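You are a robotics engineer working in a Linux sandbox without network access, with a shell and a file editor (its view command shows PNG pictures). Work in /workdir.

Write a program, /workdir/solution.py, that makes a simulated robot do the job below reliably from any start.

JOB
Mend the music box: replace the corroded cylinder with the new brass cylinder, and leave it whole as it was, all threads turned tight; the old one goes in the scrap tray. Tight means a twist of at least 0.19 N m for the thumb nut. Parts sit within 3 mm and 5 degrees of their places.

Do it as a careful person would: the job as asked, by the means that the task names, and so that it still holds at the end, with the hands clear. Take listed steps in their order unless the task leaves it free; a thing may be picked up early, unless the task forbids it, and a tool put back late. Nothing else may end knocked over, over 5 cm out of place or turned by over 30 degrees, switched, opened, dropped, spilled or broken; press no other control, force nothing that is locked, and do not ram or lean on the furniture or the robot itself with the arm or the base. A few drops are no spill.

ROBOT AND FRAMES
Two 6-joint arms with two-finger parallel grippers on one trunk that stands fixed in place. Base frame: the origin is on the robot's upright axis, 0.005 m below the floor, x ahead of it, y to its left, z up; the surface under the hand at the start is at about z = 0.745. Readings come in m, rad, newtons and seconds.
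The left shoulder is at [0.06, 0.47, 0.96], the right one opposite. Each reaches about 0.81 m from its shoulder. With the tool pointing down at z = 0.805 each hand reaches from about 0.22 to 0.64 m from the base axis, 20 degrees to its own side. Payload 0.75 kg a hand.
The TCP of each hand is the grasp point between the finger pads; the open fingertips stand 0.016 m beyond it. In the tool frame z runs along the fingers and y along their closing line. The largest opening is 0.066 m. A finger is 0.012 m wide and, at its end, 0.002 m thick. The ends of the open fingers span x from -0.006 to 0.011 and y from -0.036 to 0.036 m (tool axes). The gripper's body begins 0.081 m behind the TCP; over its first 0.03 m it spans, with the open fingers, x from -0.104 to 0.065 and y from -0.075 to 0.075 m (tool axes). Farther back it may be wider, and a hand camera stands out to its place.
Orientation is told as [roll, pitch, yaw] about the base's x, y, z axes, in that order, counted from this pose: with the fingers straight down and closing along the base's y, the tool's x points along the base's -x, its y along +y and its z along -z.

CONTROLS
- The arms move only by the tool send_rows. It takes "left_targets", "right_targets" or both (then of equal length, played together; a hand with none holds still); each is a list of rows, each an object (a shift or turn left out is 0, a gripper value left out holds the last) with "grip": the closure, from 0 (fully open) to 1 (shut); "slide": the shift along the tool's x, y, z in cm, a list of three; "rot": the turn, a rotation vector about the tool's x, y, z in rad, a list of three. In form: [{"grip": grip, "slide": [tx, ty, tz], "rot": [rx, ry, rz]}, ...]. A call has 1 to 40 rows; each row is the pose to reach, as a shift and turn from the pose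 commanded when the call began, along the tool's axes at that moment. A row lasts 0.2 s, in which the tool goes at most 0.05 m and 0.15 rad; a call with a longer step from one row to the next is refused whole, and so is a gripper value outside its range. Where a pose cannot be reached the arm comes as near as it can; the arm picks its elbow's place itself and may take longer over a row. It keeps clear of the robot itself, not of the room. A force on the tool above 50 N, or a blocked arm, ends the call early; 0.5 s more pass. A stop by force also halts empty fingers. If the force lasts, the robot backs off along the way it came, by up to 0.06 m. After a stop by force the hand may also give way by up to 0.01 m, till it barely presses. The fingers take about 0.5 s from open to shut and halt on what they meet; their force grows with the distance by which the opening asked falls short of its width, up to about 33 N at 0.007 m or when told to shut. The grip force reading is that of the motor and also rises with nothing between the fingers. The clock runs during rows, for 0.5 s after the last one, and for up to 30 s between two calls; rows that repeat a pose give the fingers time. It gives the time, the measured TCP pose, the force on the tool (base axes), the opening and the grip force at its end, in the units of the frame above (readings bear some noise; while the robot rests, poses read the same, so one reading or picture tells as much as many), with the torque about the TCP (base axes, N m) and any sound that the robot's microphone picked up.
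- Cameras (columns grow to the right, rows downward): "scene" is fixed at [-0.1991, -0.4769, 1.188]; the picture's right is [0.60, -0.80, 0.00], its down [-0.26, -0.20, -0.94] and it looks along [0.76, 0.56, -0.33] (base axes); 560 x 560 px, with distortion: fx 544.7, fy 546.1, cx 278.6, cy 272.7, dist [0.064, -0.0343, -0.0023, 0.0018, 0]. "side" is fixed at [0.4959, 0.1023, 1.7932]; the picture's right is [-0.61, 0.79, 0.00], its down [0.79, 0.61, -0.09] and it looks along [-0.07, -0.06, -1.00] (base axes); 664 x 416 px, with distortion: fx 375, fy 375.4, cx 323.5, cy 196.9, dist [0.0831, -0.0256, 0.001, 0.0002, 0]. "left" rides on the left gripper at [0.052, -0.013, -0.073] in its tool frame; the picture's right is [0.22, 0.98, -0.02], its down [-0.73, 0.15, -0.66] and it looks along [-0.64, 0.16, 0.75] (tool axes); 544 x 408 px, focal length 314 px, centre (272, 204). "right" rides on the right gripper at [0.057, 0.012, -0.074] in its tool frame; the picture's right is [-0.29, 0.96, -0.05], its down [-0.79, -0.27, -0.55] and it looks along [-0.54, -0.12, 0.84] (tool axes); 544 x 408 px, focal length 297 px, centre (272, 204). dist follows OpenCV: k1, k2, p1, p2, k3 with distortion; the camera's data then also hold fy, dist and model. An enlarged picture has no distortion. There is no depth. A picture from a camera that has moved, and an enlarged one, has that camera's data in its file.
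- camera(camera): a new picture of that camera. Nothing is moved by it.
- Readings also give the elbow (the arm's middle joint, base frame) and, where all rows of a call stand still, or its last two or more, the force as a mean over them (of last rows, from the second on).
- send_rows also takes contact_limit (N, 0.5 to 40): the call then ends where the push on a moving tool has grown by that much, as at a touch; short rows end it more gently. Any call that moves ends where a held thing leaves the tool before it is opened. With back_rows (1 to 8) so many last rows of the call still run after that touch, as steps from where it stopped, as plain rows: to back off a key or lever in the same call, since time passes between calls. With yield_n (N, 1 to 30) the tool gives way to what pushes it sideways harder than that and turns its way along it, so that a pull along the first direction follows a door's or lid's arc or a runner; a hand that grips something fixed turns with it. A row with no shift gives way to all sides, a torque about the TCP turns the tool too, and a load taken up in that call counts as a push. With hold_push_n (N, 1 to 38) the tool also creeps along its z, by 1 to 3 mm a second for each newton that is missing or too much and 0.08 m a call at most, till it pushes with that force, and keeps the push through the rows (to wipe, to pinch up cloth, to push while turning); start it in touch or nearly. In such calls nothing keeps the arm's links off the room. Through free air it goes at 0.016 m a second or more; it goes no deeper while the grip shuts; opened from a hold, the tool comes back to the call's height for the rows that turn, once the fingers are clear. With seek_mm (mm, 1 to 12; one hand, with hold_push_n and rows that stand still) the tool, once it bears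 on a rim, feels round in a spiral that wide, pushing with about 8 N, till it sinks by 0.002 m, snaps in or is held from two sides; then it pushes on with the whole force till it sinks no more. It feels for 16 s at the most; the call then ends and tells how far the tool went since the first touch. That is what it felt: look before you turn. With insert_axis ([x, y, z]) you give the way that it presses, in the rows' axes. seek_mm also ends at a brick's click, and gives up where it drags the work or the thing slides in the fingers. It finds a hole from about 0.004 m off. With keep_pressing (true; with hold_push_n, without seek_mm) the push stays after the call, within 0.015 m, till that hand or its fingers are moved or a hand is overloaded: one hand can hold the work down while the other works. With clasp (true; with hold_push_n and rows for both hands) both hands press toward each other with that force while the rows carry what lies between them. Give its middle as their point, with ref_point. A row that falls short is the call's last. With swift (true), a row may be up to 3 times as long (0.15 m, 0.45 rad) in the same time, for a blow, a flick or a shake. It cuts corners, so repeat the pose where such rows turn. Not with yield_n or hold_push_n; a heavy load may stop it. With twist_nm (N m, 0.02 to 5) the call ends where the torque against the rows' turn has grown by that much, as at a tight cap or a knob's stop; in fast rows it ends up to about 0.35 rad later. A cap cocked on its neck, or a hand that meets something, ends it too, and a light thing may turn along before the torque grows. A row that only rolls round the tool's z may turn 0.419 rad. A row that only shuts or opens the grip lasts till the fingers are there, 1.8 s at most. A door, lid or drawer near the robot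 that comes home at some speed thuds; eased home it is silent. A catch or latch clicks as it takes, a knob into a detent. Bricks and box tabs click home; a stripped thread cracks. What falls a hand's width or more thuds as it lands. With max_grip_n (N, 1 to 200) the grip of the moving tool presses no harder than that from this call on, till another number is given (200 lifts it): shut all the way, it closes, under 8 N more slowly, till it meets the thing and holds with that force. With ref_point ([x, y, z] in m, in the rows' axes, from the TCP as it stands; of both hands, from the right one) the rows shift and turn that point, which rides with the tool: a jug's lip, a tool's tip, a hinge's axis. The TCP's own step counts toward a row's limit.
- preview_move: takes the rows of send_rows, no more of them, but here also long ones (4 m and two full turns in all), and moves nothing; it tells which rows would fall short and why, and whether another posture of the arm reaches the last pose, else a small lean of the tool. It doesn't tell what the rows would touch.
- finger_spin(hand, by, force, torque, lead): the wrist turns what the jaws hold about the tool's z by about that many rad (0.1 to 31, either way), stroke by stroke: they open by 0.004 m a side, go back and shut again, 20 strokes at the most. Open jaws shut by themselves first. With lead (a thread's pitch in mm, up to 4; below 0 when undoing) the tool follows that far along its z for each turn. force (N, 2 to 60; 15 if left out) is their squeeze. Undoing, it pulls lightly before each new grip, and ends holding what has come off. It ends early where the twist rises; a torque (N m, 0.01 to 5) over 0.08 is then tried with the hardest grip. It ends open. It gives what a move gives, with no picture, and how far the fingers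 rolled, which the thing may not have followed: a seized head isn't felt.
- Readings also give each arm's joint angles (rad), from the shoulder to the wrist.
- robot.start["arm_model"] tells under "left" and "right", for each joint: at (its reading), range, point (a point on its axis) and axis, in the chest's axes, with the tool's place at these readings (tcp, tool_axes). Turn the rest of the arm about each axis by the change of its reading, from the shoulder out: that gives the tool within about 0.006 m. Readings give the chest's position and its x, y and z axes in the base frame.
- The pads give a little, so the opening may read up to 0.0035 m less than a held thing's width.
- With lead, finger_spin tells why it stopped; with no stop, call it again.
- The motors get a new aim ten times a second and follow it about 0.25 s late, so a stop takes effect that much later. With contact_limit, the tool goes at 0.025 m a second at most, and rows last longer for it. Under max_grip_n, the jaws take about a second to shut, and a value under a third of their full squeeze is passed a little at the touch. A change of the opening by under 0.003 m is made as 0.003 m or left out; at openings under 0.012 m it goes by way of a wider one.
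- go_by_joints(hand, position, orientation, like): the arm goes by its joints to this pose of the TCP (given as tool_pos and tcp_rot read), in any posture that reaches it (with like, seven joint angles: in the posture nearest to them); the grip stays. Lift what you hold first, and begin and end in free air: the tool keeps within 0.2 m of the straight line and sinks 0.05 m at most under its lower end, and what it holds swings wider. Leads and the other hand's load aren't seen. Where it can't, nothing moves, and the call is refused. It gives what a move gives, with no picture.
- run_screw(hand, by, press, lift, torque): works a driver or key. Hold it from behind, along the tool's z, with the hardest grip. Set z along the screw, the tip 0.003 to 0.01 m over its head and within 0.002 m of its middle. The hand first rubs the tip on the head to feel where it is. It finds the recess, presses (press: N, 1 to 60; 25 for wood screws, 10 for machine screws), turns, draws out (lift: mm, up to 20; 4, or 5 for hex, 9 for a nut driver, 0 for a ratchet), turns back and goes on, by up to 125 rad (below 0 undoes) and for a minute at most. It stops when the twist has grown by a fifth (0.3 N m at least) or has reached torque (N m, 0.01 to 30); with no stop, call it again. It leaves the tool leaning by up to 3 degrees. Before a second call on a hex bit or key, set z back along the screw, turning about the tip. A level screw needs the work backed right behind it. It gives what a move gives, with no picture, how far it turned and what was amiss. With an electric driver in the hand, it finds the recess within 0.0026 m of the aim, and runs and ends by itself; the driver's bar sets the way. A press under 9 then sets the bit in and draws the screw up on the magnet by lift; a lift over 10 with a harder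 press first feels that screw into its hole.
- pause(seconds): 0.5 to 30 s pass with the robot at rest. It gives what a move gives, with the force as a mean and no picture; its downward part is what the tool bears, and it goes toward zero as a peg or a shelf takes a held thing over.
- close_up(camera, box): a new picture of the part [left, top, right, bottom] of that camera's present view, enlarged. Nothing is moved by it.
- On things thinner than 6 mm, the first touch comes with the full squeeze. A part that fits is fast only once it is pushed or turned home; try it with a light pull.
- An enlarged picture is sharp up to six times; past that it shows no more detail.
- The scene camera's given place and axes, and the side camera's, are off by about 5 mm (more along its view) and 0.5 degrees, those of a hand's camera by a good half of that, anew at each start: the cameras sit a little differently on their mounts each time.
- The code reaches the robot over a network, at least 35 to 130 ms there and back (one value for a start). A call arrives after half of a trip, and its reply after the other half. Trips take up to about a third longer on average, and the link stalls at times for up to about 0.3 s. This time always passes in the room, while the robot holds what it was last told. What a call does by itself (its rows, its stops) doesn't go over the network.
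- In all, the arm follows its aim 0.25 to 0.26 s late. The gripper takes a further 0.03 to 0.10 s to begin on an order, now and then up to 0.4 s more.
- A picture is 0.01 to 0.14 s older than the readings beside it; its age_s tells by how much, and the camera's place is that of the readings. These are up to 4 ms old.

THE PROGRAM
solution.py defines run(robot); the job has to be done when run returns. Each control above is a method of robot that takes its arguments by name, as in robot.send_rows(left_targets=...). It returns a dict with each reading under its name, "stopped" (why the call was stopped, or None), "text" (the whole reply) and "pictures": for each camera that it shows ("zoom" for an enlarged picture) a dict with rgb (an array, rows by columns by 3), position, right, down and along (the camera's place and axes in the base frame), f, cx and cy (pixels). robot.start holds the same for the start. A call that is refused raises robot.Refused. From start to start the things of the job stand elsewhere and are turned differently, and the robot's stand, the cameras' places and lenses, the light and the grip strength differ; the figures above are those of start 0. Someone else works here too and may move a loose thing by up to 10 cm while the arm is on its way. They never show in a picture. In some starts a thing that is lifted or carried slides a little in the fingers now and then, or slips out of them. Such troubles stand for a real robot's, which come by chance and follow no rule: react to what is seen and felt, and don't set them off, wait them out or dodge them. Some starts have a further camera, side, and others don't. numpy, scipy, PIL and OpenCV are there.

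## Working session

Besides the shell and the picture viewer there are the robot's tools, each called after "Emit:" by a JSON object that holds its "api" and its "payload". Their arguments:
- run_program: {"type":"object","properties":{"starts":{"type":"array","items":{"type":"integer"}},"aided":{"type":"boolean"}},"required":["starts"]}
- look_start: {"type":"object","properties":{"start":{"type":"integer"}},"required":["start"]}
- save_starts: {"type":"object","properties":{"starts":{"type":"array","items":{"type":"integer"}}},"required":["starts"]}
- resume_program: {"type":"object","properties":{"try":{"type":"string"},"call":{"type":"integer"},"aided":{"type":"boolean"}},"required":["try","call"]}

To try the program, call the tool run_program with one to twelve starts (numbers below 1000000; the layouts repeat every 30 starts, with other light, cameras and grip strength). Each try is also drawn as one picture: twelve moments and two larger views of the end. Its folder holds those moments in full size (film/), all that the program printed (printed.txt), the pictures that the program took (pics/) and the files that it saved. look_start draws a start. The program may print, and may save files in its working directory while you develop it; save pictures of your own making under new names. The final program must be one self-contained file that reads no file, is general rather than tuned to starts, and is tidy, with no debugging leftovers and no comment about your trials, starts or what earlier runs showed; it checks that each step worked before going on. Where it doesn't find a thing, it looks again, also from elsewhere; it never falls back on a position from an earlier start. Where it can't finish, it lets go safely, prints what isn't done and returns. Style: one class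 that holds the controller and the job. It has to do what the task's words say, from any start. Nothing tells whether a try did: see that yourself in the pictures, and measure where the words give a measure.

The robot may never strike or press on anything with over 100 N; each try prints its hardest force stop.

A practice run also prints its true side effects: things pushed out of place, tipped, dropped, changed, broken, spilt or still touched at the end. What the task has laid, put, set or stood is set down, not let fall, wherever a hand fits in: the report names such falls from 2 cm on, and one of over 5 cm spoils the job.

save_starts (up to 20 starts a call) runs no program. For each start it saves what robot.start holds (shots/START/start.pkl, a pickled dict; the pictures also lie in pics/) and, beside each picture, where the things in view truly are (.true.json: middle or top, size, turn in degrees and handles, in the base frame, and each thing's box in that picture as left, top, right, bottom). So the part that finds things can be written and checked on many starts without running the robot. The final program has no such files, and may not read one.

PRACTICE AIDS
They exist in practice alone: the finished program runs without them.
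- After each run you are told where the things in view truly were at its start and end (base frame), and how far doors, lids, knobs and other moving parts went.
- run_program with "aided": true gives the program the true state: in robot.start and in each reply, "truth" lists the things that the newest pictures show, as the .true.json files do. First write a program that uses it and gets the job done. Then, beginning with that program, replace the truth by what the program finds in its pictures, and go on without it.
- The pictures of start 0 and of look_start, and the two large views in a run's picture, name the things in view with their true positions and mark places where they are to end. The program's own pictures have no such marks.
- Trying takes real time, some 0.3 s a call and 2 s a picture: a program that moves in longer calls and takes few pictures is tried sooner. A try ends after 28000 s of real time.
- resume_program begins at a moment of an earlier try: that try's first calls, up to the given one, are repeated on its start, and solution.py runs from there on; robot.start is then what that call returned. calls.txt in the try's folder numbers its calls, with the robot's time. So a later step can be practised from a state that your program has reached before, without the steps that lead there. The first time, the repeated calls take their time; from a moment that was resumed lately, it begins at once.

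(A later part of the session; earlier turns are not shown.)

```bash
cd /workdir && cat src/a_geom.py src/b_vision.py
```

```text
"""Mend the music box: swap its corroded cylinder for the brass one.

The hand cameras do the measuring.  Each is first calibrated on its own fingers.  Solid
models of the things are then laid over the pictures, by colour to find them and by their
edges to place them, and every sight of the box refines a model of the arms' own errors.
"""
from types import SimpleNamespace

import cv2
import numpy as np
from numpy.linalg import inv, norm
from scipy.ndimage import distance_transform_edt, map_coordinates
from scipy.spatial import ConvexHull
from scipy.spatial.transform import Rotation

X, Y, Z = np.eye(3)
MM = 0.001
POINTING_DOWN = np.diag([-1.0, 1, -1])
FINGERTIPS = MM * np.array([3.6, 0, 15.5])


# ---------------------------------------------------------------- poses and kinematics

def turn(vector):
    return cv2.Rodrigues(np.asarray(vector, float))[0]


def rotvec(rotation):
    return Rotation.from_matrix(rotation).as_rotvec()


def pose(rotation=np.eye(3), place=(0, 0, 0)):
    matrix = np.eye(4)
    matrix[:3, :3], matrix[:3, 3] = rotation, place
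    return matrix


def shift(vector):
    return pose(place=vector)


def swing(vector, pivot):
    """The turn by a rotation vector about a point."""
    rotation = turn(vector)
    return pose(rotation, pivot - rotation @ pivot)


def apply(matrix, points):
    return np.asarray(points) @ matrix[:3, :3].T + matrix[:3, 3]


def apply_all(matrices, points):
    return np.float32(np.c_[points, np.ones(len(points))]) @ np.float32(matrices[:, :3]).transpose(0, 2, 1)


def gap(start, end):
    """Shift and rotation vector that lead from one pose to another, in their common axes."""
    return np.r_[end[:3, 3] - start[:3, 3], rotvec(end[:3, :3] @ start[:3, :3].T)]


def moved(start, step):
    return pose(turn(step[3:]) @ start[:3, :3], start[:3, 3] + step[:3])


def heading(vector):
    return np.arctan2(vector[1], vector[0])


def wrap(angle, period=2 * np.pi):
    return (angle + period / 2) % period - period / 2


def forward(arm, angles):
    """Tool pose and Jacobian at these joint angles."""
    chain, axes, points = np.eye(4), [], []
    for axis, point, angle in zip(arm.axes, arm.points, angles - arm.zero):
        axes.append(chain[:3, :3] @ axis)
        points.append(apply(chain, point))
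        chain = chain @ swing(axis * angle, point)
    tool = chain @ arm.tool
    return tool, np.c_[np.cross(axes, tool[:3, 3] - points), axes].T


def inverse(arm, goal):
    """Joint angles for a tool pose, with the elbow up and the wrist not flipped."""
    wrist = goal[:3, 3] - arm.hand_length * goal[:3, 2]
    waist = arm.zero[0] + arm.axes[0, 2] * wrap(heading(wrist - arm.shoulder)
                                                - heading(arm.points[4] - arm.shoulder))
    angles = np.array([waist, 0.5, 1.2, 0, 0, 0])
    for _ in range(20):
        tool, jacobian = forward(arm, angles)
        back = -arm.hand_length * tool[:3, 2]
        error = wrist - tool[:3, 3] - back
        if norm(error) < 1e-5:
            break
        slope = jacobian[:3, :3] + np.cross(jacobian[3:, :3].T, back).T
        angles[:3] += np.clip(np.linalg.solve(slope, error), -0.5, 0.5)
        angles[2] = max(angles[2], 0.1)
    along, (roll_axis, pitch_axis) = goal[:3, 2], jacobian[3:, 3:5].T
    bend = np.cross(pitch_axis, tool[:3, 2])
    angles[3] = np.arctan2(along @ np.cross(roll_axis, bend), along @ bend)
    angles[4] = np.arccos(np.clip(along @ tool[:3, 2], -1, 1))
    tool, jacobian = forward(arm, angles)
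    angles[5] = gap(tool, goal)[3:] @ jacobian[3:, 5]
    return angles


def levers(arm, angles):
    """How far the hand rises for each radian of each joint: the lever of its weight there."""
    tool, jacobian = forward(arm, angles)
    return jacobian[2] + np.cross(jacobian[3:].T, -arm.hand_length / 2 * tool[:3, 2])[:, 2]


def joint_errors(arm, angles, flaws):
    """How far the joints stand from their readings: six offsets and three sags under weight."""
    return flaws[:6] - levers(arm, angles) * [0, flaws[6], flaws[7], flaws[8], flaws[8], 0]


def stretch(arm, goal):
    return norm(goal[:3, 3] - arm.hand_length * goal[:3, 2] - arm.shoulder)


def reachable(arm, goal, reach, pivot=None):
    """The goal, leant about a pivot (the TCP, if none is given) as far as the arm needs."""
    pivot = goal[:3, 3] if pivot is None else pivot
    axis = np.cross(pivot - arm.shoulder, Z)
    for _ in range(20):
        excess = stretch(arm, goal) - reach
        if excess < 1e-5:
            break
        goal = swing(min(excess / arm.hand_length, 0.1) * axis / norm(axis), pivot) @ goal
    return goal


def pinch(place, spin, lean, point=FINGERTIPS):
    """The tool with a point of it at a place, facing the way of spin and leaning that way."""
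    return pose(turn(Z * spin) @ turn(-Y * lean) @ POINTING_DOWN, place) @ shift(-point)


def levelled(place):
    return pose(turn(Z * heading(place[:3, 0])), place[:3, 3])


# ---------------------------------------------------------------- the things, in mm at nominal size

TABLE, WALNUT, BRASS, STEEL, VERDIGRIS, BLACK, BEECH, GREY = range(8)
COLOURS = [(93, 76, 58), (75, 52, 34), (108, 82, 28), (101, 99, 92),
           (80, 109, 81), (42, 41, 38), (120, 90, 56), (72, 70, 66)]


def block(x0, x1, y0, y1, z0, z1, material):
    """A solid is its middle, its half sizes, a flag for each round axis, and its material."""
    low, high = np.array([x0, y0, z0]), np.array([x1, y1, z1])
    return [*(low + high) / 2, *abs(high - low) / 2, 0, 0, 0, material]


def drum(x, y, radius, z0, z1, material):
    return [x, y, (z0 + z1) / 2, radius, radius, (z1 - z0) / 2, 1, 1, 0, material]


def cylinder(material):
    return [[0, 0, 0, half, radius, radius, 0, 1, 1, material]
            for half, radius in ((60, 15), (64, 6), (78, 3))]


def tray(length, width):
    x, y = length / 2, width / 2
    return [block(-x, x, -y, y, 0, 4, GREY),
            *(block(s * x, s * (x - 3), -y, y, 4, 28, GREY) for s in SIDES),
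            *(block(-x, x, s * y, s * (y - 3), 4, 28, GREY) for s in SIDES)]


def sized(solids, scale, place=(0, 0, 0)):
    """The solids in metres, at this scale, with their origin at a place given in nominal mm."""
    solids = np.array(solids, float)
    solids[:, :3] += place
    solids[:, :6] *= scale * MM
    return solids


def bounds(solids):
    return (solids[:, :3] - solids[:, 3:6]).min(0), (solids[:, :3] + solids[:, 3:6]).max(0)


def lattice(*axes):
    return np.stack(np.meshgrid(*axes, indexing="ij"), -1).reshape(-1, len(axes))


SIDES = (-1, 1)
BOX = [block(-119.5, 119.5, -69, 69, 0, 5, WALNUT), block(-115, 115, -64.6, 64.6, 5, 38.5, WALNUT),
       block(-105.4, 105.4, -56.4, 56.4, 38.5, 43.6, BRASS),
       block(-36.2, 36.2, -52.3, -36.3, 43.6, 58, BRASS), block(-36.2, 36.2, -52.3, -15.4, 58, 59.5, STEEL),
       drum(-86, -37.1, 15.9, 43.6, 55.2, BRASS), drum(-86, -37.1, 4.9, 55.2, 59.8, BRASS),
       drum(88, -38, 11.7, 47, 50.5, BRASS), drum(88, -38, 2, 50.5, 57.6, STEEL),
       *(drum(x, -43.9, 2.8, 59.5, 59.8, BLACK) for x in (-26, 0, 26)),
       *(block(s * 65.3, s * 76.8, y0, y1, 43.6, top, BRASS) for s in SIDES
         for y0, y1, top in ((-13, -3.7, 70.8), (-3.7, 3.7, 64), (3.7, 43, 70.8))),
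       *(drum(s * 71, 27, 2.5, 70.8, 89.8, STEEL) for s in SIDES)]
BRIDGE = [block(-82, 82, 35.2, 48, 0, 3.6, STEEL), block(-19.3, 19.3, 37, 45.9, 3.6, 19, BLACK),
          *(block(s * 65.3, s * 82, -10.8, 35.2, 0, 3.6, STEEL) for s in SIDES)]
NUT = [drum(0, 0, 6.8, 0, 8, BRASS), drum(0, 0, 12.7, 8, 20, BRASS), drum(0, 0, 2.9, 19, 20.1, WALNUT)]
HOLDER = [block(-90, 90, -40, 40, -34, -24, BEECH),      # about the cylinder that lies in it
          *(block(s * 65.5, s * 76.5, -15.5, 15.5, -24, 5, BEECH) for s in SIDES)]
CYLINDER_SEAT, BRIDGE_SEAT = (0, 0, 67), (0, 0, 70.8)
NUT_SEATS = [(s * 71, 27, 74.8) for s in SIDES]

# Where the fingertips take a part: their place on it, the way the tool faces, the width held.
NUT_HOLDS = [((0, 0, 12), 0, 25.4)]
BRIDGE_HOLDS = [((0, 41.5, 9), quarter * np.pi / 2, 38.6 if quarter % 2 else 8.9) for quarter in range(4)]
CYLINDER_HOLDS = [((along, 0, -4), spin, 30) for along in (0, -19, 19) for spin in (0, np.pi)]

# One finger in the tool's axes, with the jaws shut: its straight edges and two convex pieces.
FINGER_EDGES = MM * np.array([
    [(8.6, 1.6, 15.5), (18.7, 24.8, -36)], [(8.6, -0.1, 15.5), (-1.35, -0.1, 15.6)],
    [(-1.35, -0.1, 15.6), (-19.5, 5.0, -36)], [(8.6, -0.1, 15.5), (18.4, 5.4, -36)],
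    [(2.35, 1.7, -2.1), (9.6, 5.8, -40)], [(2.35, 1.7, -2.1), (-11.15, 5.4, -40)]])
KNUCKLE = [(19.1, 26, -38), (18.8, 5.6, -38), (-20.3, 26, -38), (-20.3, 5.2, -38)]
FINGER_HULLS = [ConvexHull(MM * np.array(KNUCKLE + rest)).equations for rest in (
    [(8.6, 0, 15.5), (-1.4, 0, 15.5), (8.6, 1.6, 15.5), (-1.4, 1.6, 15.5)],
    [(33, 6, -48), (33, 32, -48), (33, 8, -66), (33, 35, -66), (-30, 8, -70), (-30, 35, -70)])]
# Points on the hand's body, its camera and the roots of its open fingers.
HAND = MM * np.r_[lattice(np.linspace(-104, 65, 9), np.linspace(-75, 75, 9), [-81]),
                  lattice([50, 75], [-30, -10, 10, 30], [-60]),
                  lattice([-20, 0, 20], [-50, -30, 30, 50], [-38]), lattice([-13, 15], [-40, -25, 25, 40], [-18])]


def spaced(length):
    """Evenly spread shares from -1 to 1, about every 2.5 mm of this length."""
    count = max(1, round(length / (2.5 * MM)))
    return (2 * np.arange(count)[:, None] + 1) / count - 1


def edge_points(solids, eye):
    """Points and tangents on the solids' edges and on their outlines as seen from the eye."""
    points, tangents = [], []
    for middle, half, curved in zip(solids[:, :3], solids[:, 3:6], solids[:, 6:9]):
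        for index in np.flatnonzero(curved == 0):
            axis, u, v = np.roll(np.eye(3), -index, 0)
            lines = (u + v, u - v, v - u, -u - v)
            if curved.any():
                angle = np.pi * spaced(2 * np.pi * (half @ u + 2 * MM))
                for side in SIDES:
                    points.append(middle + half * (side * axis + np.cos(angle) * u + np.sin(angle) * v))
                    tangents.append(np.cos(angle) * v - np.sin(angle) * u)
                out = (eye - middle) / half * curved
                lines = [(out + side * np.sqrt(out @ out - 1) * np.cross(axis, out)) / (out @ out)
                         for side in SIDES if out @ out > 1]
            share = spaced(2 * half[index])
            for line in lines:
                points.append(middle + half * (line + share * axis))
                tangents.append(axis + 0 * share)
    return np.concatenate(points), np.concatenate(tangents)


def cast(solids, eye, rays, grow=0.0):
    """For each ray: how many of its lengths away it meets a solid, which material, which face."""
    half, curved = np.maximum(solids[:, 3:6] + grow, 1e-5), solids[:, 6:9]
    origin, way = (eye - solids[:, :3]) / half, rays[:, None] / half + 1e-12
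    a = (way * way * curved).sum(2) + 1e-18
    b = (way * (origin * curved)).sum(2)
    square = b * b - a * ((origin * origin * curved).sum(1) - 1)
    root = np.sqrt(np.maximum(square, 0))
    entries = np.dstack([(-np.sign(way) - origin) / way, (-b - root) / a])
    near = entries.max(2)
    far = np.minimum(((np.sign(way) - origin) / way).min(2), (root - b) / a)
    near[(square < 0) | (near > far) | (near < 0)] = np.inf
    first = np.arange(len(rays)), near.argmin(1)
    met = np.isfinite(near[first])
    return (near[first], np.where(met, solids[first[1], 9], TABLE).astype(int),
            np.where(met, entries[first].argmax(1), -1))


# ---------------------------------------------------------------- pictures

def tones(rgb):
    """Log brightness, red against green and yellow against blue: their steps ignore the light."""
    mix = np.float32([[1 / 3, 1, 0.5], [1 / 3, -1, 0.5], [1 / 3, 0, -1]])
    return np.log(np.asarray(rgb, np.float32) + 10) @ mix


def camera_pose(picture):
    axes = np.array([picture["right"], picture["down"], picture["along"]]).T
    return pose(Rotation.from_matrix(axes).as_matrix(), picture["position"])


def make_view(picture, mount, opening, palette):
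    """A hand camera's picture.  Its blockers are (solids, pose) pairs that may hide what is sought."""
    image = tones(cv2.GaussianBlur(np.asarray(picture["rgb"], np.float32), (0, 0), 0.8))
    return SimpleNamespace(image=image, size=np.array(image.shape[1::-1]), focal=picture["f"],
                           centre=np.array([picture["cx"], picture["cy"]]) - 0.5,
                           mount=mount, opening=opening, palette=palette, blockers=[])


def project(view, points):
    return points[..., :2] / np.maximum(points[..., 2:], 1e-3) * view.focal + view.centre


def rays_at(view, pixels):
    return np.concatenate([(pixels - view.centre) / view.focal, np.ones_like(pixels[..., :1])], -1)


def sample(image, pixels):
    return cv2.remap(image, pixels.astype(np.float32), None, cv2.INTER_LINEAR,
                     borderMode=cv2.BORDER_REPLICATE)


def in_sight(view, points, margin=0.7 * MM):
    """Which points (camera axes) are in the picture and hidden by neither finger nor blocker."""
    pixels = project(view, points)
    seen = (points[:, 2] > 0.01) & (pixels > 3).all(1) & (pixels < view.size - 4).all(1)
    for side in SIDES:
        eye = view.mount[:3, 3] * [1, side, 1] - Y * view.opening / 2
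        rays = points @ view.mount[:3, :3].T * [1, side, 1]
        for hull in FINGER_HULLS:
            slope = rays @ hull[:, :3].T + 1e-15
            at = (margin - hull[:, 3] - hull[:, :3] @ eye) / slope
            seen &= np.where(slope < 0, at, 0).max(1, initial=0) > np.where(slope > 0, at, 1).min(1, initial=1)
    for solids, place in view.blockers:
        seen &= cast(solids, inv(place)[:3, 3], points @ place[:3, :3], margin)[0] > 1
    return seen


def across(view, place, points, tangents):
    """Pixels of edge points, the edges' normals there, and how many pixels each stands for."""
    pixels = project(view, apply(place, points))
    along = project(view, apply(place, points + 2.5 * MM * tangents)) - pixels
    length = norm(along, axis=1) + 1e-9
    return pixels, along[:, ::-1] * [1, -1] / length[:, None], length


def surfaces(view, place, solids, rays):
    """What the camera's rays meet on a thing; those that pass it take the material of what lies behind."""
    depth, material, face = cast(solids, inv(place)[:3, 3], rays @ place[:3, :3])
    for others, their_place in view.blockers:
        open_ = material == TABLE
        material[open_] = cast(others, inv(their_place)[:3, 3], rays[open_] @ their_place[:3, :3])[1]
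    return depth, material, face


def visible_edges(view, place, solids):
    """Edge points that the view shows: points, normals, expected steps in tone, weights."""
    eye = inv(place)[:3, 3]
    points, tangents = edge_points(solids, eye)
    seen = np.flatnonzero(in_sight(view, apply(place, points)))
    seen = seen[cast(solids, eye, points[seen] - eye, -0.05 * MM)[0] > 0.999]
    pixels, normals, length = across(view, place, points[seen], tangents[seen])
    depth, material, face = zip(*(surfaces(view, place, solids, rays_at(view, pixels + 0.7 * side * normals))
                                  for side in SIDES))
    jump = abs(np.minimum(depth[0], 9) - np.minimum(depth[1], 9)) > 4 * MM
    weight = np.max([1.0 * (material[0] != material[1]), 0.7 * jump, 0.25 * (face[0] != face[1])], 0)
    keep = weight > 0
    return (points[seen][keep], normals[keep], (view.palette[material[1]] - view.palette[material[0]])[keep],
            (weight * np.minimum(length / 4, 1))[keep])


def finger_edges(view, place, lines):
    """The same for the fingers' own edges."""
    ways = lines[:, 1] - lines[:, 0]
    shares = np.linspace(0.12, 0.9, 14)[:, None, None]
    points = (lines[:, 0] + shares * ways).reshape(-1, 3) + Y * view.opening / 2
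    tangents = np.tile(ways, (len(shares), 1))
    points, tangents = np.r_[points, points * [1, -1, 1]], np.r_[tangents, tangents * [1, -1, 1]]
    pixels, normals, _ = across(view, place, points, tangents)
    keep = ((pixels > 5) & (pixels < view.size - 5)).all(1)
    return points[keep], normals[keep], 0 * points[keep], np.ones(keep.sum())


def edge_candidates(view, pixels, normals, steps, radius):
    """The three likeliest edges along each normal: their offsets and how much to believe them."""
    offsets = np.arange(-radius - 2, radius + 3)
    line = pixels[:, None] + offsets[:, None] * normals[:, None]
    aside = normals[:, None, ::-1] * [1, -1]
    profile = sum(sample(view.image, line + by * aside) for by in (-1.5, 0, 1.5)) / 3
    slope = np.sqrt((profile[:, 2:] - profile[:, :-2]) ** 2 @ [1, 1, 0.6])
    before, here, after = slope[:, :-2], slope[:, 1:-1], slope[:, 2:]
    expected = norm(steps[:, 1:], axis=1, keepdims=True)
    found = np.einsum("nkc,nc->nk", (profile[:, 4:] - profile[:, :-4])[..., 1:], steps[:, 1:])
    trust = np.minimum(expected / 0.4, 1)
    hue = 0.6 * (1 - trust) + trust * np.clip(0.15 + 2.5 * found / (expected ** 2 + 1e-6), 0.05, 1)
    belief = here ** 2 / (here ** 2 + 0.06 ** 2) * ((here >= before) & (here > after)) * hue
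    peaks = offsets[2:-2] + (before - after) / 2 / np.minimum(before - 2 * here + after, -1e-6)
    best = np.argsort(-belief, 1)[:, :3]
    return np.take_along_axis(peaks, best, 1), np.take_along_axis(belief, best, 1)


def align(views, model, guess, doubt, radii=(12, 7, 5, 4), edges=visible_edges):
    """Lay a model's edges on those of pictures from one camera place.

    doubt is how far the guess may be off: three shifts and three turns in the model's axes.
    Gives the model's pose in the camera's axes, the share and amount of its edges that were
    met, and how firmly they pin the six freedoms.
    """
    place, stiffness = guess, np.diag(10 / np.square(doubt))
    for radius in radii:
        found = []
        for view in views:
            points, normals, steps, weights = edges(view, place, model)
            if len(points):
                spots = apply(place, points)
                found.append((points, normals, weights, spots[:, :2] / spots[:, 2:], 0 * weights + view.focal,
                              *edge_candidates(view, project(view, spots), normals, steps, radius)))
        if sum(len(each[0]) for each in found) < 15:
            return SimpleNamespace(place=guess, share=0.0, amount=0.0, firmness=0 * stiffness)
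        points, normals, weights, start, focal, offsets, beliefs = map(np.concatenate, zip(*found))
        for blur in np.geomspace(radius / 2, radius / 5, 4):
            spots = apply(place, points)
            flat = spots[:, :2] / spots[:, 2:]
            errors = offsets - (focal * ((flat - start) * normals).sum(1))[:, None]
            shares = beliefs * np.exp(-0.5 * np.minimum((errors / blur) ** 2, 50))
            total = shares.sum(1)
            met, error = weights * total / (total + 0.25), (shares * errors).sum(1) / (total + 1e-30)
            slope = np.c_[normals, -(normals * flat).sum(1)] * (focal / spots[:, 2])[:, None] @ place[:3, :3]
            slope = np.c_[slope, np.cross(points, slope)] / blur
            strayed, firmness = gap(np.eye(4), inv(guess) @ place), slope.T * met @ slope
            step = np.linalg.solve(firmness + stiffness, slope.T @ (met * error / blur) - stiffness @ strayed)
            place = place @ pose(turn(step[3:]), step[:3])
    return SimpleNamespace(place=place, share=met.sum() / weights.sum(), amount=met.sum(), firmness=firmness / 10)


def calibrate_mount(views, mount):
    """The camera's true place on the hand, from pictures of the fingers at several openings."""
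    place, score = inv(mount), 0
    grid = MM * lattice(range(-11, 12), range(-11, 12), range(-20, 21, 2))
    for view in views:
        soft = cv2.GaussianBlur(view.image, (0, 0), 2)
        points, normals, _, _ = finger_edges(view, place, FINGER_EDGES)
        pixels = project(view, apply(place, points) + grid[:, None])
        step = norm(sample(soft, pixels + 2 * normals) - sample(soft, pixels - 2 * normals), axis=2)
        score = score + (step / (step + 0.15)).mean(1)
    match = align(views, FINGER_EDGES, shift(grid[score.argmax()]) @ place,
                  [0.02] * 3 + [0.005] * 3, (7, 5, 3, 3), finger_edges)
    return inv(match.place), match.share


def colour_map(view, depth, blur=2):
    """The softened tones, with a fourth layer that is 0 where something nearer than depth covers them."""
    grid = np.stack(np.meshgrid(*(np.arange(0, count, 4) + 1.5 for count in view.size)), -1)
    clear = in_sight(view, depth * rays_at(view, grid.reshape(-1, 2)), 0.01 * depth).reshape(grid.shape[:2])
    return np.dstack([cv2.GaussianBlur(view.image, (0, 0), blur),
                      cv2.resize(clear.astype(np.float32), tuple(view.size))])


def colour_patch(view, solids, place, count=400, margin=0.015):
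    """Points spread over a thing and the ground round it as the camera sees them, and their tones."""
    low, high = bounds(solids)
    spread = (np.arange(count)[:, None] * [0.8191725, 0.6710436, 0.5497005] + 0.5) % 1
    rays = apply(place, (low + high) / 2 + (spread - 0.5) * ((high - low) * [1, 1, 0.6] + 2 * margin))
    depth, material, _ = surfaces(view, place, solids, rays)
    return apply(inv(place), rays * np.where(np.isfinite(depth), depth, 1)[:, None]), view.palette[material]


def likeness(view, colours, patch, places):
    """How well the picture's colours agree with a patch at each of many poses: 1 at best."""
    points, expected = patch
    seen = sample(colours, project(view, apply_all(places, points)))
    clear, gain = seen[..., 3], np.float32([0.25, 1.3, 1])
    a, b, count = seen[..., :3] * gain * seen[..., 3:], expected * gain, clear.sum(1) + 1e-3
    sum_a, sum_b = a.sum(1), clear @ b
    shared = np.einsum("knc,nc->k", a, b) - (sum_a * sum_b).sum(1) / count
    spread = (np.einsum("knc,knc->k", a, seen[..., :3] * gain) + clear @ (b * b).sum(1)
              - (sum_a ** 2 + sum_b ** 2).sum(1) / count)
    return 2 * shared / (spread + 0.2 * b.var(0).sum() * len(b))


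def drift(view, colours, solids, place, doubt):
    """Let a pose wander to where the colours agree best."""
    chance, doubt = np.random.default_rng(0), np.array(doubt, float)
    for round_ in range(8):
        if round_ % 3 == 0:
            patch = colour_patch(view, solids, place)
        steps = chance.normal(size=(300, 6)) * doubt
        steps[0] = 0
        trials = np.tile(np.eye(4), (len(steps), 1, 1))
        trials[:, :3, :3], trials[:, :3, 3] = Rotation.from_rotvec(steps[:, 3:]).as_matrix(), steps[:, :3]
        scores = likeness(view, colours, patch, place @ trials)
        step = steps[np.argsort(-scores)[:5]].mean(0)
        place = place @ pose(turn(step[3:]), step[:3])
        doubt *= [0.65] * 3 + [0.75] * 3
    return place, scores.max()


def best_match(view, solids, guess, doubt, wide):
    """Align from a guess and, if that fits poorly or a wide look is wanted, from round about it too."""
    match = align([view], solids, guess, doubt)
    if wide or match.share < 0.45:
        starts = [drift(view, colour_map(view, guess[2, 3]), solids, guess, doubt)[0]]
        starts += [guess @ shift(side * 1.5 * step) for step in np.diag(doubt[:3]) for side in SIDES]
        rival = max((align([view], solids, start, doubt) for start in starts), key=lambda each: each.share)
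        if rival.share > match.share + 0.04:
            return rival
    return match


def table_tone(view, solids, place):
    """The table's tone round a known thing, with the camera's colour cast taken out."""
    points, expected = colour_patch(view, solids, place, 3000, 0.04)
    spots = apply(place, points)
    odd, seen = sample(view.image, project(view, spots)[None])[0] - expected, in_sight(view, spots)
    table = (expected == view.palette[TABLE]).all(1)
    return view.palette[TABLE] + np.median(odd[seen & table], 0) - np.median(odd[seen & ~table], 0)


def grain(view):
    """Which way the picture's edges run: vectors at twice the angle of their normals, 1 long at most."""
    down, right = np.gradient(view.image, axis=(0, 1))
    xx, xy, yy = (cv2.GaussianBlur((a * b).sum(2), (0, 0), 2.5)
                  for a, b in ((right, right), (right, down), (down, down)))
    return np.dstack([xx - yy, 2 * xy]) / (xx + yy + 0.001)[..., None]


def kinship(view, field, outline, places):
    """How well the picture's edges run with an outline at each of many poses: 1 at best."""
    pixels, ahead = (project(view, apply_all(places, points)) for points in outline)
    (dx, dy), (a, b) = np.moveaxis(ahead - pixels, 2, 0), np.moveaxis(sample(field, pixels), 2, 0)
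    return ((a * (dy * dy - dx * dx) - 2 * b * dx * dy) / (dx * dx + dy * dy + 1e-9)).mean(1)


def search(view, solids, places, count=6):
    """The few distinct poses, near any of these many, that the view bears out best: (merit, pose)."""
    places = np.float32(view.place) @ places
    places = places[in_sight(view, places[:, :3, 3])]
    if not len(places):
        return []
    points, tangents = edge_points(solids, Z)
    on_top = np.flatnonzero((tangents[:, 2] ** 2 < 0.5) & (cast(solids, Z, points - Z, -0.3 * MM)[0] > 0.999))
    on_top = on_top[::len(on_top) // 100 + 1]
    outline = points[on_top], (points + MM * tangents)[on_top]
    patch = colour_patch(SimpleNamespace(palette=view.palette, blockers=[]), solids, pose(POINTING_DOWN, Z), 150)
    colours = colour_map(view, 1, blur=3)
    field = grain(view) * colours[..., 3:]
    scores = np.concatenate([likeness(view, colours, patch, some) + 1.5 * kinship(view, field, outline, some)
                             for some in np.array_split(places, len(places) // 2000 + 1)])
    found = []
    for _ in range(count):
        best = places[scores.argmax()].astype(float)
        scores[(norm(places[:, :3, 3] - best[:3, 3], axis=1) < 0.025) & (places[:, :3, 0] @ best[:3, 0] > 0.9)] = -1
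        for guess in (best, drift(view, colours, solids, best, [6 * MM] * 3 + [0.01, 0.01, 0.1])[0]):
            match = align([view], solids, guess, [0.02, 0.02, 0.03, 0.03, 0.03, 0.3], (9, 6, 4, 3))
            colour = likeness(view, colours, colour_patch(view, solids, match.place), match.place[None])[0]
            found.append(((0.3 + colour) * match.share ** 2 * np.sqrt(match.amount), inv(view.place) @ match.place))
            DBG.append((colour, match.share, match.amount, _))  # DBG
    return found
DBG = []  # DBG
```

```bash
cd /workdir && sed -n 1,480p src/c_ctrl.py
```

```text
# ---------------------------------------------------------------- the robot at work

FULL_OPENING = 0.066
TABLE_HEIGHT = 0.745               # roughly, until the cameras have measured it
EASY_STRETCH, LONG_STRETCH, FULL_STRETCH = 0.55, 0.575, 0.601     # shoulder to wrist
BODY_FRONT = 0.16                  # x up to which the robot's own body is in the way of a low hand
CRUISE = 0.17                      # height of the TCP over the table on the way
JOINTS = [0, 1, 3, 4, 5, 6]        # the third reading belongs to no joint
SAG = np.array([0, 0.04, 0.02, 0.1, 0.1, 0])
POSE_PLAY = np.array([0.3 * MM] * 3 + [0.004, 0.004, 0.002])
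JOINT_EASE = np.array([0.008, 0.008, 0.008, 0.03, 0.03, 0.03])
NUT_SPINS = (0, -0.6, 0.6, -1.2, 1.2)
SNUG, ENOUGH, TIGHT = 0.14, 0.25, 0.33     # N m on a nut: it bears, it is surely tight, the aim

GRID_STEP, GRID_SHAPE = 0.01, (70, 130)
TABLE_GRID = lattice(*map(range, GRID_SHAPE)) * GRID_STEP + [0.12, -0.645]

# The estimate: for each arm nine flaws and the tool's play, then the box's x, y, z, yaw and scale.
ARM_DOUBT = [0.012, 0.02, 0.03, 0.03, 0.04, 0.03, 0.03, 0.05, 0.05] + [0.6 * MM] * 3
BOX_STATE, SCALE = slice(24, 28), 28
BOX_SLIDE = np.array([1, 1, 0, 13])        # what a slide of the box does to its state, for each metre


def density(cells, blur):
    """The share of marked cells round each cell of the table's grid."""
    return cv2.GaussianBlur(np.float32(cells).reshape(GRID_SHAPE), (0, 0), blur / GRID_STEP).ravel()


class Trouble(Exception):
    """A step did not work."""


class MusicBoxRepair:
    def __init__(self, robot):
        self.robot = robot
        self.readings = robot.start
        self.left, self.right = self.arms = [self.make_arm("left", 1, 0), self.make_arm("right", -1, 12)]
        self.estimate = np.r_[np.zeros(24), 0, 0, TABLE_HEIGHT, 0, 1]
        self.covariance = np.diag(np.square(ARM_DOUBT * 2 + [0.1, 0.1, 0.02, 1, 0.05]))
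        self.old = self.make_thing("corroded cylinder", cylinder(VERDIGRIS), CYLINDER_SEAT, CYLINDER_HOLDS)
        self.new = self.make_thing("brass cylinder", cylinder(BRASS), CYLINDER_SEAT, CYLINDER_HOLDS)
        self.bridge = self.make_thing("bridge", BRIDGE, BRIDGE_SEAT, BRIDGE_HOLDS)
        self.nuts = [self.make_thing(f"{which} thumb nut", NUT, seat, NUT_HOLDS)
                     for which, seat in zip(("left", "right"), NUT_SEATS)]
        self.tray = self.make_thing("scrap tray", tray(210, 110))
        self.things = [self.old, self.new, self.bridge, *self.nuts, self.tray]
        for part in (self.old, self.bridge, *self.nuts):
            part.seated, part.pose = True, np.eye(4)
        self.palette = tones(COLOURS)
        self.bare = self.pale = None
        self.box_found = self.troubled = False
        self.chance = np.random.default_rng(0)

    def make_arm(self, name, side, first):
        start = self.robot.start
        model = start["arm_model"][name]
        chest = pose(np.array(start["chest axes"]).T, start["chest position"])
        points, axes = apply(chest, model["point"])[JOINTS], np.array(model["axis"])[JOINTS] @ chest[:3, :3].T
        tool = chest @ pose(Rotation.from_matrix(np.array(model["tool_axes"]).T).as_matrix(), model["tcp"])
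        arm = SimpleNamespace(name=name, side=side, points=points, axes=axes / norm(axes, axis=1)[:, None],
                              zero=np.array(model["at"])[JOINTS], limits=np.array(model["range"])[JOINTS],
                              tool=tool, shoulder=points[1], hand_length=norm(tool[:3, 3] - points[4]),
                              flaws=slice(first, first + 9), play=slice(first + 9, first + 12),
                              load=None, held_width=0, parked=False, calibrated=False)
        arm.command = self.read_pose(arm)
        arm.mount = inv(arm.command) @ camera_pose(start["pictures"][name])
        return arm

    @staticmethod
    def make_thing(name, model, seat=None, holds=()):
        """A thing's pose counts from the tool that holds it, else from its seat, else from the base."""
        return SimpleNamespace(name=name, model=model, seat=seat, holds=holds,
                               pose=None, seated=False, tight=False, route=None)

    # ------------------------------------------------------------ what is known

    @property
    def scale(self):
        return self.estimate[SCALE]

    @property
    def table(self):
        return self.estimate[BOX_STATE][2]

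    def box_pose(self, estimate=None):
        *place, yaw = (self.estimate if estimate is None else estimate)[BOX_STATE]
        return pose(turn(Z * yaw), place)

    def seat_pose(self, part):
        return self.box_pose() @ shift(np.array(part.seat) * self.scale * MM)

    def bearer(self, thing):
        return next((arm for arm in self.arms if arm.load is thing), None)

    def frame(self, thing):
        if self.bearer(thing):
            return self.tool_pose(self.bearer(thing))
        return self.seat_pose(thing) if thing.seated else np.eye(4)

    def where(self, thing):
        return self.frame(thing) @ thing.pose

    def reassign(self, part, arm=None, seated=False):
        """Note that a part is now in this arm's hand, or in its seat, or loose."""
        place = self.where(part)
        for each in self.arms:
            each.load = part if each is arm else None
        part.seated = seated
        part.pose = inv(self.frame(part)) @ place

    def solids(self, thing):
        return sized(thing.model, 1 if thing is self.tray else self.scale)

    def box_solids(self, without=None):
        return np.concatenate([sized(BOX, self.scale)] + [
            sized(part.model, self.scale, part.seat + Z * part.pose[2, 3] / self.scale / MM)
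            for part in self.things if part.seated and part is not without])

    def surroundings(self, without=None):
        """Solids and pose of the box and of all else that is known to stand on the table."""
        found = [(self.box_solids(without), self.box_pose())]
        for thing in self.things:
            if not (thing is without or thing.pose is None or thing.seated or self.bearer(thing)):
                found.append((self.solids(thing), thing.pose))
                if thing is self.new:
                    found.append((sized(HOLDER, self.scale), levelled(thing.pose)))
        return found

    def nearest_arm(self, place):
        return min(self.arms, key=lambda arm: norm(place[:3, 3] - arm.shoulder))

    def reading(self, arm, name):
        return np.array(self.readings[f"{arm.name}_{name}"])

    def angles(self, arm):
        return self.reading(arm, "joint angles")[JOINTS]

    def opening(self, arm):
        return float(self.reading(arm, "gripper_width"))

    def read_pose(self, arm):
        rotation = Rotation.from_euler("xyz", self.reading(arm, "tcp_rot")).as_matrix()
        return pose(rotation @ POINTING_DOWN, self.reading(arm, "tool_pos"))

    def tool_pose(self, arm, estimate=None):
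        """Where the tool truly is."""
        estimate, angles = self.estimate if estimate is None else estimate, self.angles(arm)
        bent = forward(arm, angles + joint_errors(arm, angles, estimate[arm.flaws]))[0]
        return shift(estimate[arm.play]) @ bent @ inv(forward(arm, angles)[0]) @ self.read_pose(arm)

    def height(self, arm):
        return self.tool_pose(arm)[2, 3]

    def motor_angles(self, arm, goal):
        """What the joints read when the tool truly is at the goal."""
        angles = inverse(arm, shift(-self.estimate[arm.play]) @ reachable(arm, goal, FULL_STRETCH - 3 * MM))
        return angles - joint_errors(arm, angles, self.estimate[arm.flaws])

    # ------------------------------------------------------------ moving

    def send(self, arm, commands, opening=None, rows_each=1):
        """Play commanded poses, in as many rows as their steps need."""
        path = []
        for start, end in zip([arm.command] + commands, commands):
            step = gap(start, end)
            count = int(np.ceil(max(rows_each, norm(step[:3]) / 0.045, norm(step[3:]) / 0.145)))
            path += [moved(start, step * (row + 1) / count) for row in range(count)]
        jaws = {} if opening is None else {"grip": float(np.clip(1 - opening / FULL_OPENING, 0, 1))}
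        for first in range(0, len(path), 20):
            steps = [gap(np.eye(4), inv(arm.command) @ command) for command in path[first:first + 20]]
            rows = [{"slide": (100 * step[:3]).tolist(), "rot": step[3:].tolist(), **jaws} for step in steps]
            self.readings = self.robot.send_rows(**{f"{arm.name}_targets": rows})
            arm.command, arm.parked = path[:first + 20][-1], False
            if self.readings["stopped"] or "out of reach" in self.readings["text"]:
                arm.command = self.read_pose(arm)
                raise Trouble(self.readings["stopped"] or f"the {arm.name} arm can't reach")

    def go_by_joints(self, arm, command):
        like = np.insert(inverse(arm, command), 2, 0)
        self.readings = self.robot.go_by_joints(
            hand=arm.name, position=command[:3, 3].tolist(), like=like.tolist(),
            orientation=Rotation.from_matrix(command[:3, :3] @ POINTING_DOWN).as_euler("xyz").tolist())
        arm.command = command

    def park(self, arm):
        if not arm.parked:
            self.climb(arm)
            self.go_by_joints(arm, pose(POINTING_DOWN, arm.shoulder + [0.27, 0.05 * arm.side, 0.1]))
            arm.parked = True

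    @staticmethod
    def leads(arm, angles):
        """How far a joint's aim has to lead it against its weight, and against its friction."""
        weight = SAG * levers(arm, angles)
        return weight, 0.003 + 0.55 * abs(weight)

    def follow(self, arm, path, opening=None):
        """Go through true poses, one a row, with the aims leading as the joints need."""
        commands, before, way = [], self.angles(arm), 0
        for goal in path:
            angles = self.motor_angles(arm, goal)
            weight, friction = self.leads(arm, angles)
            before, way = angles, np.clip(way + (angles - before) / 0.002, -1, 1)
            commands.append(reachable(arm, forward(arm, angles + weight + way * friction)[0], FULL_STRETCH))
        self.send(arm, commands, opening)

    def travel(self, arm, goal, pace=0.03, opening=None):
        """Go to a true pose on a straight line, turning the way that the joints allow."""
        here, count = self.tool_pose(arm), 3
        start, end = inverse(arm, here), inverse(arm, reachable(arm, goal, FULL_STRETCH))
        while True:
            shares = np.linspace(0, 1, count + 1)
            path = [reachable(arm, pose(forward(arm, start + share * (end - start))[0][:3, :3],
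                                        (1 - share) * here[:3, 3] + share * goal[:3, 3]), FULL_STRETCH)
                    for share in shares - np.sin(2 * np.pi * shares) / 10]
            steps = np.array([gap(a, b) for a, b in zip(path, path[1:])])
            haste = max(norm(steps[:, :3], axis=1).max() / pace, norm(steps[:, 3:], axis=1).max() / 0.12)
            if haste <= 1:
                return self.follow(arm, path[1:], opening)
            count = int(np.ceil(count * haste))

    def climb(self, arm):
        lack = self.table + CRUISE - self.height(arm)
        if lack > 0.015:
            self.travel(arm, shift(Z * lack) @ self.tool_pose(arm), 0.015)

    def fly(self, arm, goal, opening=None, alone=True):
        """Go to a goal over the top of everything, with the other arm out of the way."""
        if alone:
            self.park(self.left if arm is self.right else self.right)
        self.climb(arm)
        drop = max(0, self.table + CRUISE - goal[2, 3])
        self.travel(arm, reachable(arm, shift(Z * drop) @ goal, LONG_STRETCH), opening=opening)
        self.travel(arm, goal, 0.015)

    def grip(self, arm, opening):
        self.send(arm, [arm.command], opening)

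    def nudge(self, arm, error, rows=2):
        """Take out a small error of the tool's pose, mostly with the wrist, which sticks least.

        Each joint's aim keeps the lead that it has built up against friction while the joint
        is to go on that way, and drops it otherwise, so that the arm does not creep afterwards.
        """
        angles = self.angles(arm)
        slope = forward(arm, angles)[1] / POSE_PLAY[:, None]
        lack = np.linalg.solve(slope.T @ slope + np.diag(JOINT_EASE ** -2), slope.T @ (error / POSE_PLAY))
        weight, friction = self.leads(arm, angles)
        lead, way = inverse(arm, arm.command) - angles - weight, np.sign(lack)
        lead = np.where(abs(lack) > 0.0012, lack + way * np.clip(way * lead, 0.6 * friction, friction + 0.025),
                        np.clip(lead, -0.4 * friction, 0.4 * friction))
        self.send(arm, [reachable(arm, forward(arm, angles + weight + lead)[0], FULL_STRETCH)], rows_each=rows)

    def relax(self, arm):
        self.nudge(arm, np.zeros(6), rows=1)

    def settle(self, arm, goal, tolerance=0.7 * MM):
        """Close in on a nearby goal."""
        for n in range(20):
            error = gap(self.tool_pose(arm), goal)
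            if n == 0: first = error.copy()  # DBG
            patience = 1 + n / 12
            error[2:] *= abs(error[2:]) / patience > [1.3 * MM, 0.012, 0.012, 0.007]
            if norm(error[:2]) / patience < tolerance and not error[2:].any():
                break
            self.nudge(arm, 0.8 * error)
        print('   settle', n, F(first), '->', F(gap(self.tool_pose(arm), goal)))  # DBG

    def lower(self, arm, goal, stride=2.5 * MM):
        """Feel the way down to a goal.  Tells whether something bore the hand up before."""
        held = -4 * MM
        for _ in range(60):
            error = gap(self.tool_pose(arm), goal)
            if error[2] > -0.7 * MM:
                return False
            before, asked = self.height(arm), min(stride, max(-error[2], 1.5 * MM))
            self.nudge(arm, np.r_[0.7 * error[:2], -asked, 0.4 * error[3:]])
            sunk = before - self.height(arm)
            held = held + asked - sunk if sunk < 0.6 * asked else 0
            print('      lower', F(gap(self.tool_pose(arm), goal)), 'held %.1f' % (held / MM), self.reading(arm, 'contact_force'))  # DBG
            if held > (3 * MM if self.reading(arm, "contact_force")[2] > 8 else 8 * MM):
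                break
        return True

    # ------------------------------------------------------------ looking

    def look(self, arm):
        picture = self.robot.camera(camera=arm.name)["pictures"][arm.name]
        view = make_view(picture, arm.mount, self.opening(arm), self.palette)
        view.arm, view.place = arm, self.to_camera(arm)
        return view

    def to_camera(self, arm, estimate=None):
        return inv(self.tool_pose(arm, estimate) @ arm.mount)

    def calibrate_camera(self, arm):
        self.fly(arm, pinch(arm.shoulder * [1, 0.45, 1] + [0.3, self.chance.uniform(-0.05, 0.05), 0], 0, 0))
        views = []
        for opening in (0.018, 0.04, FULL_OPENING):
            self.grip(arm, opening)
            views.append(self.look(arm))
        mount, quality = calibrate_mount(views, arm.mount)
        print('mount', arm.name, mount[:3, 3], quality)  # DBG
        if quality < 0.4:
            raise Trouble(f"the {arm.name} camera doesn't see its fingers")
        arm.mount, arm.calibrated = mount, True

    def learn(self, arm, match, slack):
        """Kalman update from a sight of the box, which may have slid by slack, or been moved outright."""
        def surprise(estimate):
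            seen = pose(match.place[:3, :3], match.place[:3, 3] * estimate[SCALE] / self.scale)
            return gap(np.eye(4), inv(self.to_camera(arm, estimate) @ self.box_pose(estimate)) @ seen)

        self.estimate[arm.play] = self.covariance[arm.play, :] = self.covariance[:, arm.play] = 0
        self.covariance[arm.play, arm.play] = np.diag(np.square(ARM_DOUBT[9:]))
        error = surprise(self.estimate)
        slope = np.array([error - surprise(self.estimate + nudge) for nudge in 1e-5 * np.eye(29)]).T / 1e-5
        wobble = 0.005 * np.c_[np.cross(inv(arm.mount @ match.place)[:3, 3], np.eye(3)), np.eye(3)]
        for slide in (slack, 0.1):
            self.covariance[BOX_STATE, BOX_STATE] += np.diag(np.square(slide * BOX_SLIDE))
            spread = slope @ self.covariance @ slope.T + wobble.T @ wobble + inv(match.firmness + np.eye(6))
            if error @ inv(spread) @ error < 50:
                break
        gain = self.covariance @ slope.T @ inv(spread)
        self.estimate = self.estimate + gain @ error
        self.covariance = self.covariance - gain @ spread @ gain.T
        print('   learn', arm.name, 'q %.2f n %d' % (match.share, match.amount), F(error), 'chi %.1f' % np.sqrt(error @ inv(spread) @ error), self.estimate[24:].round(4), 'JUMP' * (slide > 0.05))  # DBG

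    def show_others(self, view, thing=None):
        """Tell the view what else stands round a thing, or round the box if none is given."""
        others = self.surroundings(thing)[0 if thing else 1:]
        others += [(self.solids(arm.load), self.where(arm.load)) for arm in self.arms
                   if arm.load and arm.load is not thing]
        view.blockers = [(solids, view.place @ place) for solids, place in others]

    def see_box(self, view, slack=3 * MM):
        self.show_others(view)
        solids, guess = self.box_solids(), view.place @ self.box_pose()
        match = best_match(view, solids, guess, [0.015] * 3 + [0.05, 0.05, 0.08], wide=not slack)
        dump(view, 'box', solids, guess, match)  # DBG
        if match.share < 0.42 or match.amount < 25:
            print('   BOX LOST q %.2f n %d' % (match.share, match.amount))  # DBG
            self.box_found = False
            raise Trouble("the music box isn't where it was")
        self.learn(view.arm, match, slack)
        view.place = self.to_camera(view.arm)

    def see(self, view, thing, doubt, wide=False, least=0.33):
        """Measure a thing near where it is believed to be.  Tells whether it is there."""
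        self.show_others(view, thing)
        frame, solids = view.place @ self.frame(thing), self.solids(thing)
        if thing.holds is CYLINDER_HOLDS:
            doubt = [*doubt[:3], 0.001, *doubt[4:]]
        match = best_match(view, solids, frame @ thing.pose, doubt, wide)
        dump(view, thing.name, solids, frame @ thing.pose, match)  # DBG
        print('   see', thing.name, 'q %.2f n %d' % (match.share, match.amount), F(gap(np.eye(4), inv(frame @ thing.pose) @ match.place)))  # DBG
        if match.share < least or match.amount < 6:
            return False
        thing.pose = inv(frame) @ match.place
        return True

    def overlook(self, arm, centre, distance, spin, lean=0.2):
        """A view of a place from this far, in the half of the picture that the fingers leave free."""
        point = arm.mount[:3, 3] + distance * np.array([-0.36, 0, 0.93])
        self.fly(arm, reachable(arm, pinch(centre, spin, lean, point), LONG_STRETCH, centre),
                 None if arm.load else FULL_OPENING)
        return self.look(arm)

    def survey(self):
        """Views of the whole table from high up, each time from slightly other places."""
        views = []
        for arm in self.arms:
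            for out, lean in [(0.33, 0.12), (0.2, 0.38), (0.04, 0.2)] + self.chance.uniform(-0.04, 0.04, (3, 2)):
                self.fly(arm, pinch([0.23 + 0.2 * lean, out * arm.side, arm.shoulder[2] + 0.12], 0, lean),
                         None if arm.load else FULL_OPENING)
                views.append(self.look(arm))
        return views

    def sightings(self, thing=None):
        """Search the table for a thing, or for the box if none is given: its likeliest poses, best first."""
        views, possible = self.survey(), TABLE_GRID[:, 0] > 0.2
        models = [self.solids(thing) if thing else self.box_solids()]
        if thing is self.new:
            models.append(np.r_[models[0], sized(HOLDER, self.scale)])
        if thing in (None, self.tray):
            possible &= (lattice(*map(range, GRID_SHAPE)) % 2 == 0).all(1)
        if thing:
            self.map_table(views)
            possible &= (density(self.bare, 0.08) > 0.2) & (density(self.pale, 0.04) < 0.2)
        found, distinct = [], []
        for solids in models:
            spins = [0] if thing in self.nuts else np.arange(-18, 18 if thing in (None, self.bridge) else 0) * np.pi / 18
            places = np.float32([pose(turn(Z * spin), Z * (self.table - bounds(solids)[0][2])) for spin in spins])
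            places = np.repeat(places[:, None], possible.sum(), 1)
            places[..., :2, 3] = TABLE_GRID[possible]
            for view in views:
                self.show_others(view, thing)
                found += search(view, solids, places.reshape(-1, 4, 4))
        for merit, place in sorted(found, key=lambda each: -each[0]):
            if merit > 0.25 and all(norm(place[:2, 3] - other[:2, 3]) > 0.03 for other in distinct):
                distinct.append(levelled(place))
                if len(distinct) < 5: print('   sighting %.2f' % merit, F(gap(np.eye(4), place)))  # DBG
        return distinct

    def find_box(self):
        """Find the box and look at it from three sides with each hand, which also shows the arms' errors."""
        for place in self.sightings()[:1]:
            self.estimate[BOX_STATE] = [*place[:2, 3], self.table, heading(place[:3, 0])]
            self.covariance[BOX_STATE, BOX_STATE] += np.diag(np.square(0.1 * BOX_SLIDE))
            for arm in self.arms[::-1]:
                for distance, spin in ((0.26, 0), (0.2, -0.7), (0.2, 0.7)):
                    centre = apply(self.box_pose(), 0.06 * Z)
                    view = self.overlook(arm, centre, distance, heading(centre - arm.shoulder) + spin)
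                    self.see_box(view, slack=0)
                    seen = table_tone(view, self.box_solids(), view.place @ self.box_pose())
                    self.palette[TABLE] += (seen - self.palette[TABLE]) / 2
                    print('   tone', seen)  # DBG
            self.box_found = True
            return
        raise Trouble("the music box isn't to be found")

    def recognise(self, view, thing, doubt):
        """Of the tray's possible shapes, or the ways in which a nut may lie, keep what fits best."""
        def fit(option):
            thing.model, thing.pose = option
            return best_match(view, self.solids(thing), view.place @ thing.pose, doubt, True).share

        options = [(thing.model, thing.pose)]
        if thing is self.tray:
            options += [(tray(210, width), thing.pose) for width in range(97, 128, 6)]
        self.show_others(view, thing)
        thing.model, thing.pose = max(options, key=fit)

    def inspect(self, thing, arm):
        """Look at a thing from above, with its length across the picture.  Tells whether it is there."""
        place, (low, high) = self.where(thing), bounds(self.solids(thing))
        arm, centre = arm or self.nearest_arm(place), apply(place, (low + high) / 2)
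        spin = heading(centre - arm.shoulder)
        if thing not in self.nuts:
            spin += wrap(heading(place[:3, 0]) + np.pi / 2 - spin, np.pi)
        view = self.overlook(arm, centre, max(0.16, 1.15 * (high - low)[0]), spin + self.chance.uniform(-0.2, 0.2), 0)
        if thing.seated:
            self.see_box(view)
            return self.see(view, thing, [3 * MM] * 3 + [0.03] * 3, wide=True)
        doubt = [0.012, 0.012, 0.008, 0.015, 0.015, 0.08]
        self.recognise(view, thing, doubt)
        if not self.see(view, thing, doubt, wide=True, least=0.4):
            return False
        if thing is self.tray:
            eye = inv(view.place)[:3, 3]
            thing.pose = levelled(thing.pose)
            thing.pose[:3, 3] = eye + (thing.pose[:3, 3] - eye) * (self.table - eye[2]) / (thing.pose[2, 3] - eye[2])
        elif norm((thing.pose - self.seat_pose(thing))[:3, 3] * [1, 1, 0.4]) < 5 * MM:
            self.reassign(thing, seated=True)
        return True

    def locate(self, thing, arm=None):
        """Measure where a thing is.  If it isn't where it was, search for it."""
        if self.bearer(thing) or thing.pose is not None and self.inspect(thing, arm):
            return
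        print('!  search' if thing.pose is not None else '   search', thing.name, '@', len(self.robot.log))  # DBG
        before = thing.seated, thing.pose
        for place in self.sightings(thing)[:4]:
            thing.seated, thing.pose = False, place
            if self.inspect(thing, arm):
                return
        thing.seated, thing.pose = before
        raise Trouble(f"the {thing.name} isn't to be found")

    def map_table(self, views):
        """Mark on the table's grid what is bare wood, and what is paper standing on it."""
        points = np.c_[TABLE_GRID, np.full(len(TABLE_GRID), self.table)]
        votes = np.zeros((2, len(points)))
        for view in views:
            view.blockers = [(solids, view.place @ place) for solids, place in self.surroundings()]
            spots = apply(view.place, points)
            seen = in_sight(view, spots, 3 * MM)
            tone = sample(cv2.GaussianBlur(view.image, (0, 0), 2), project(view, spots)[None])[0]
```

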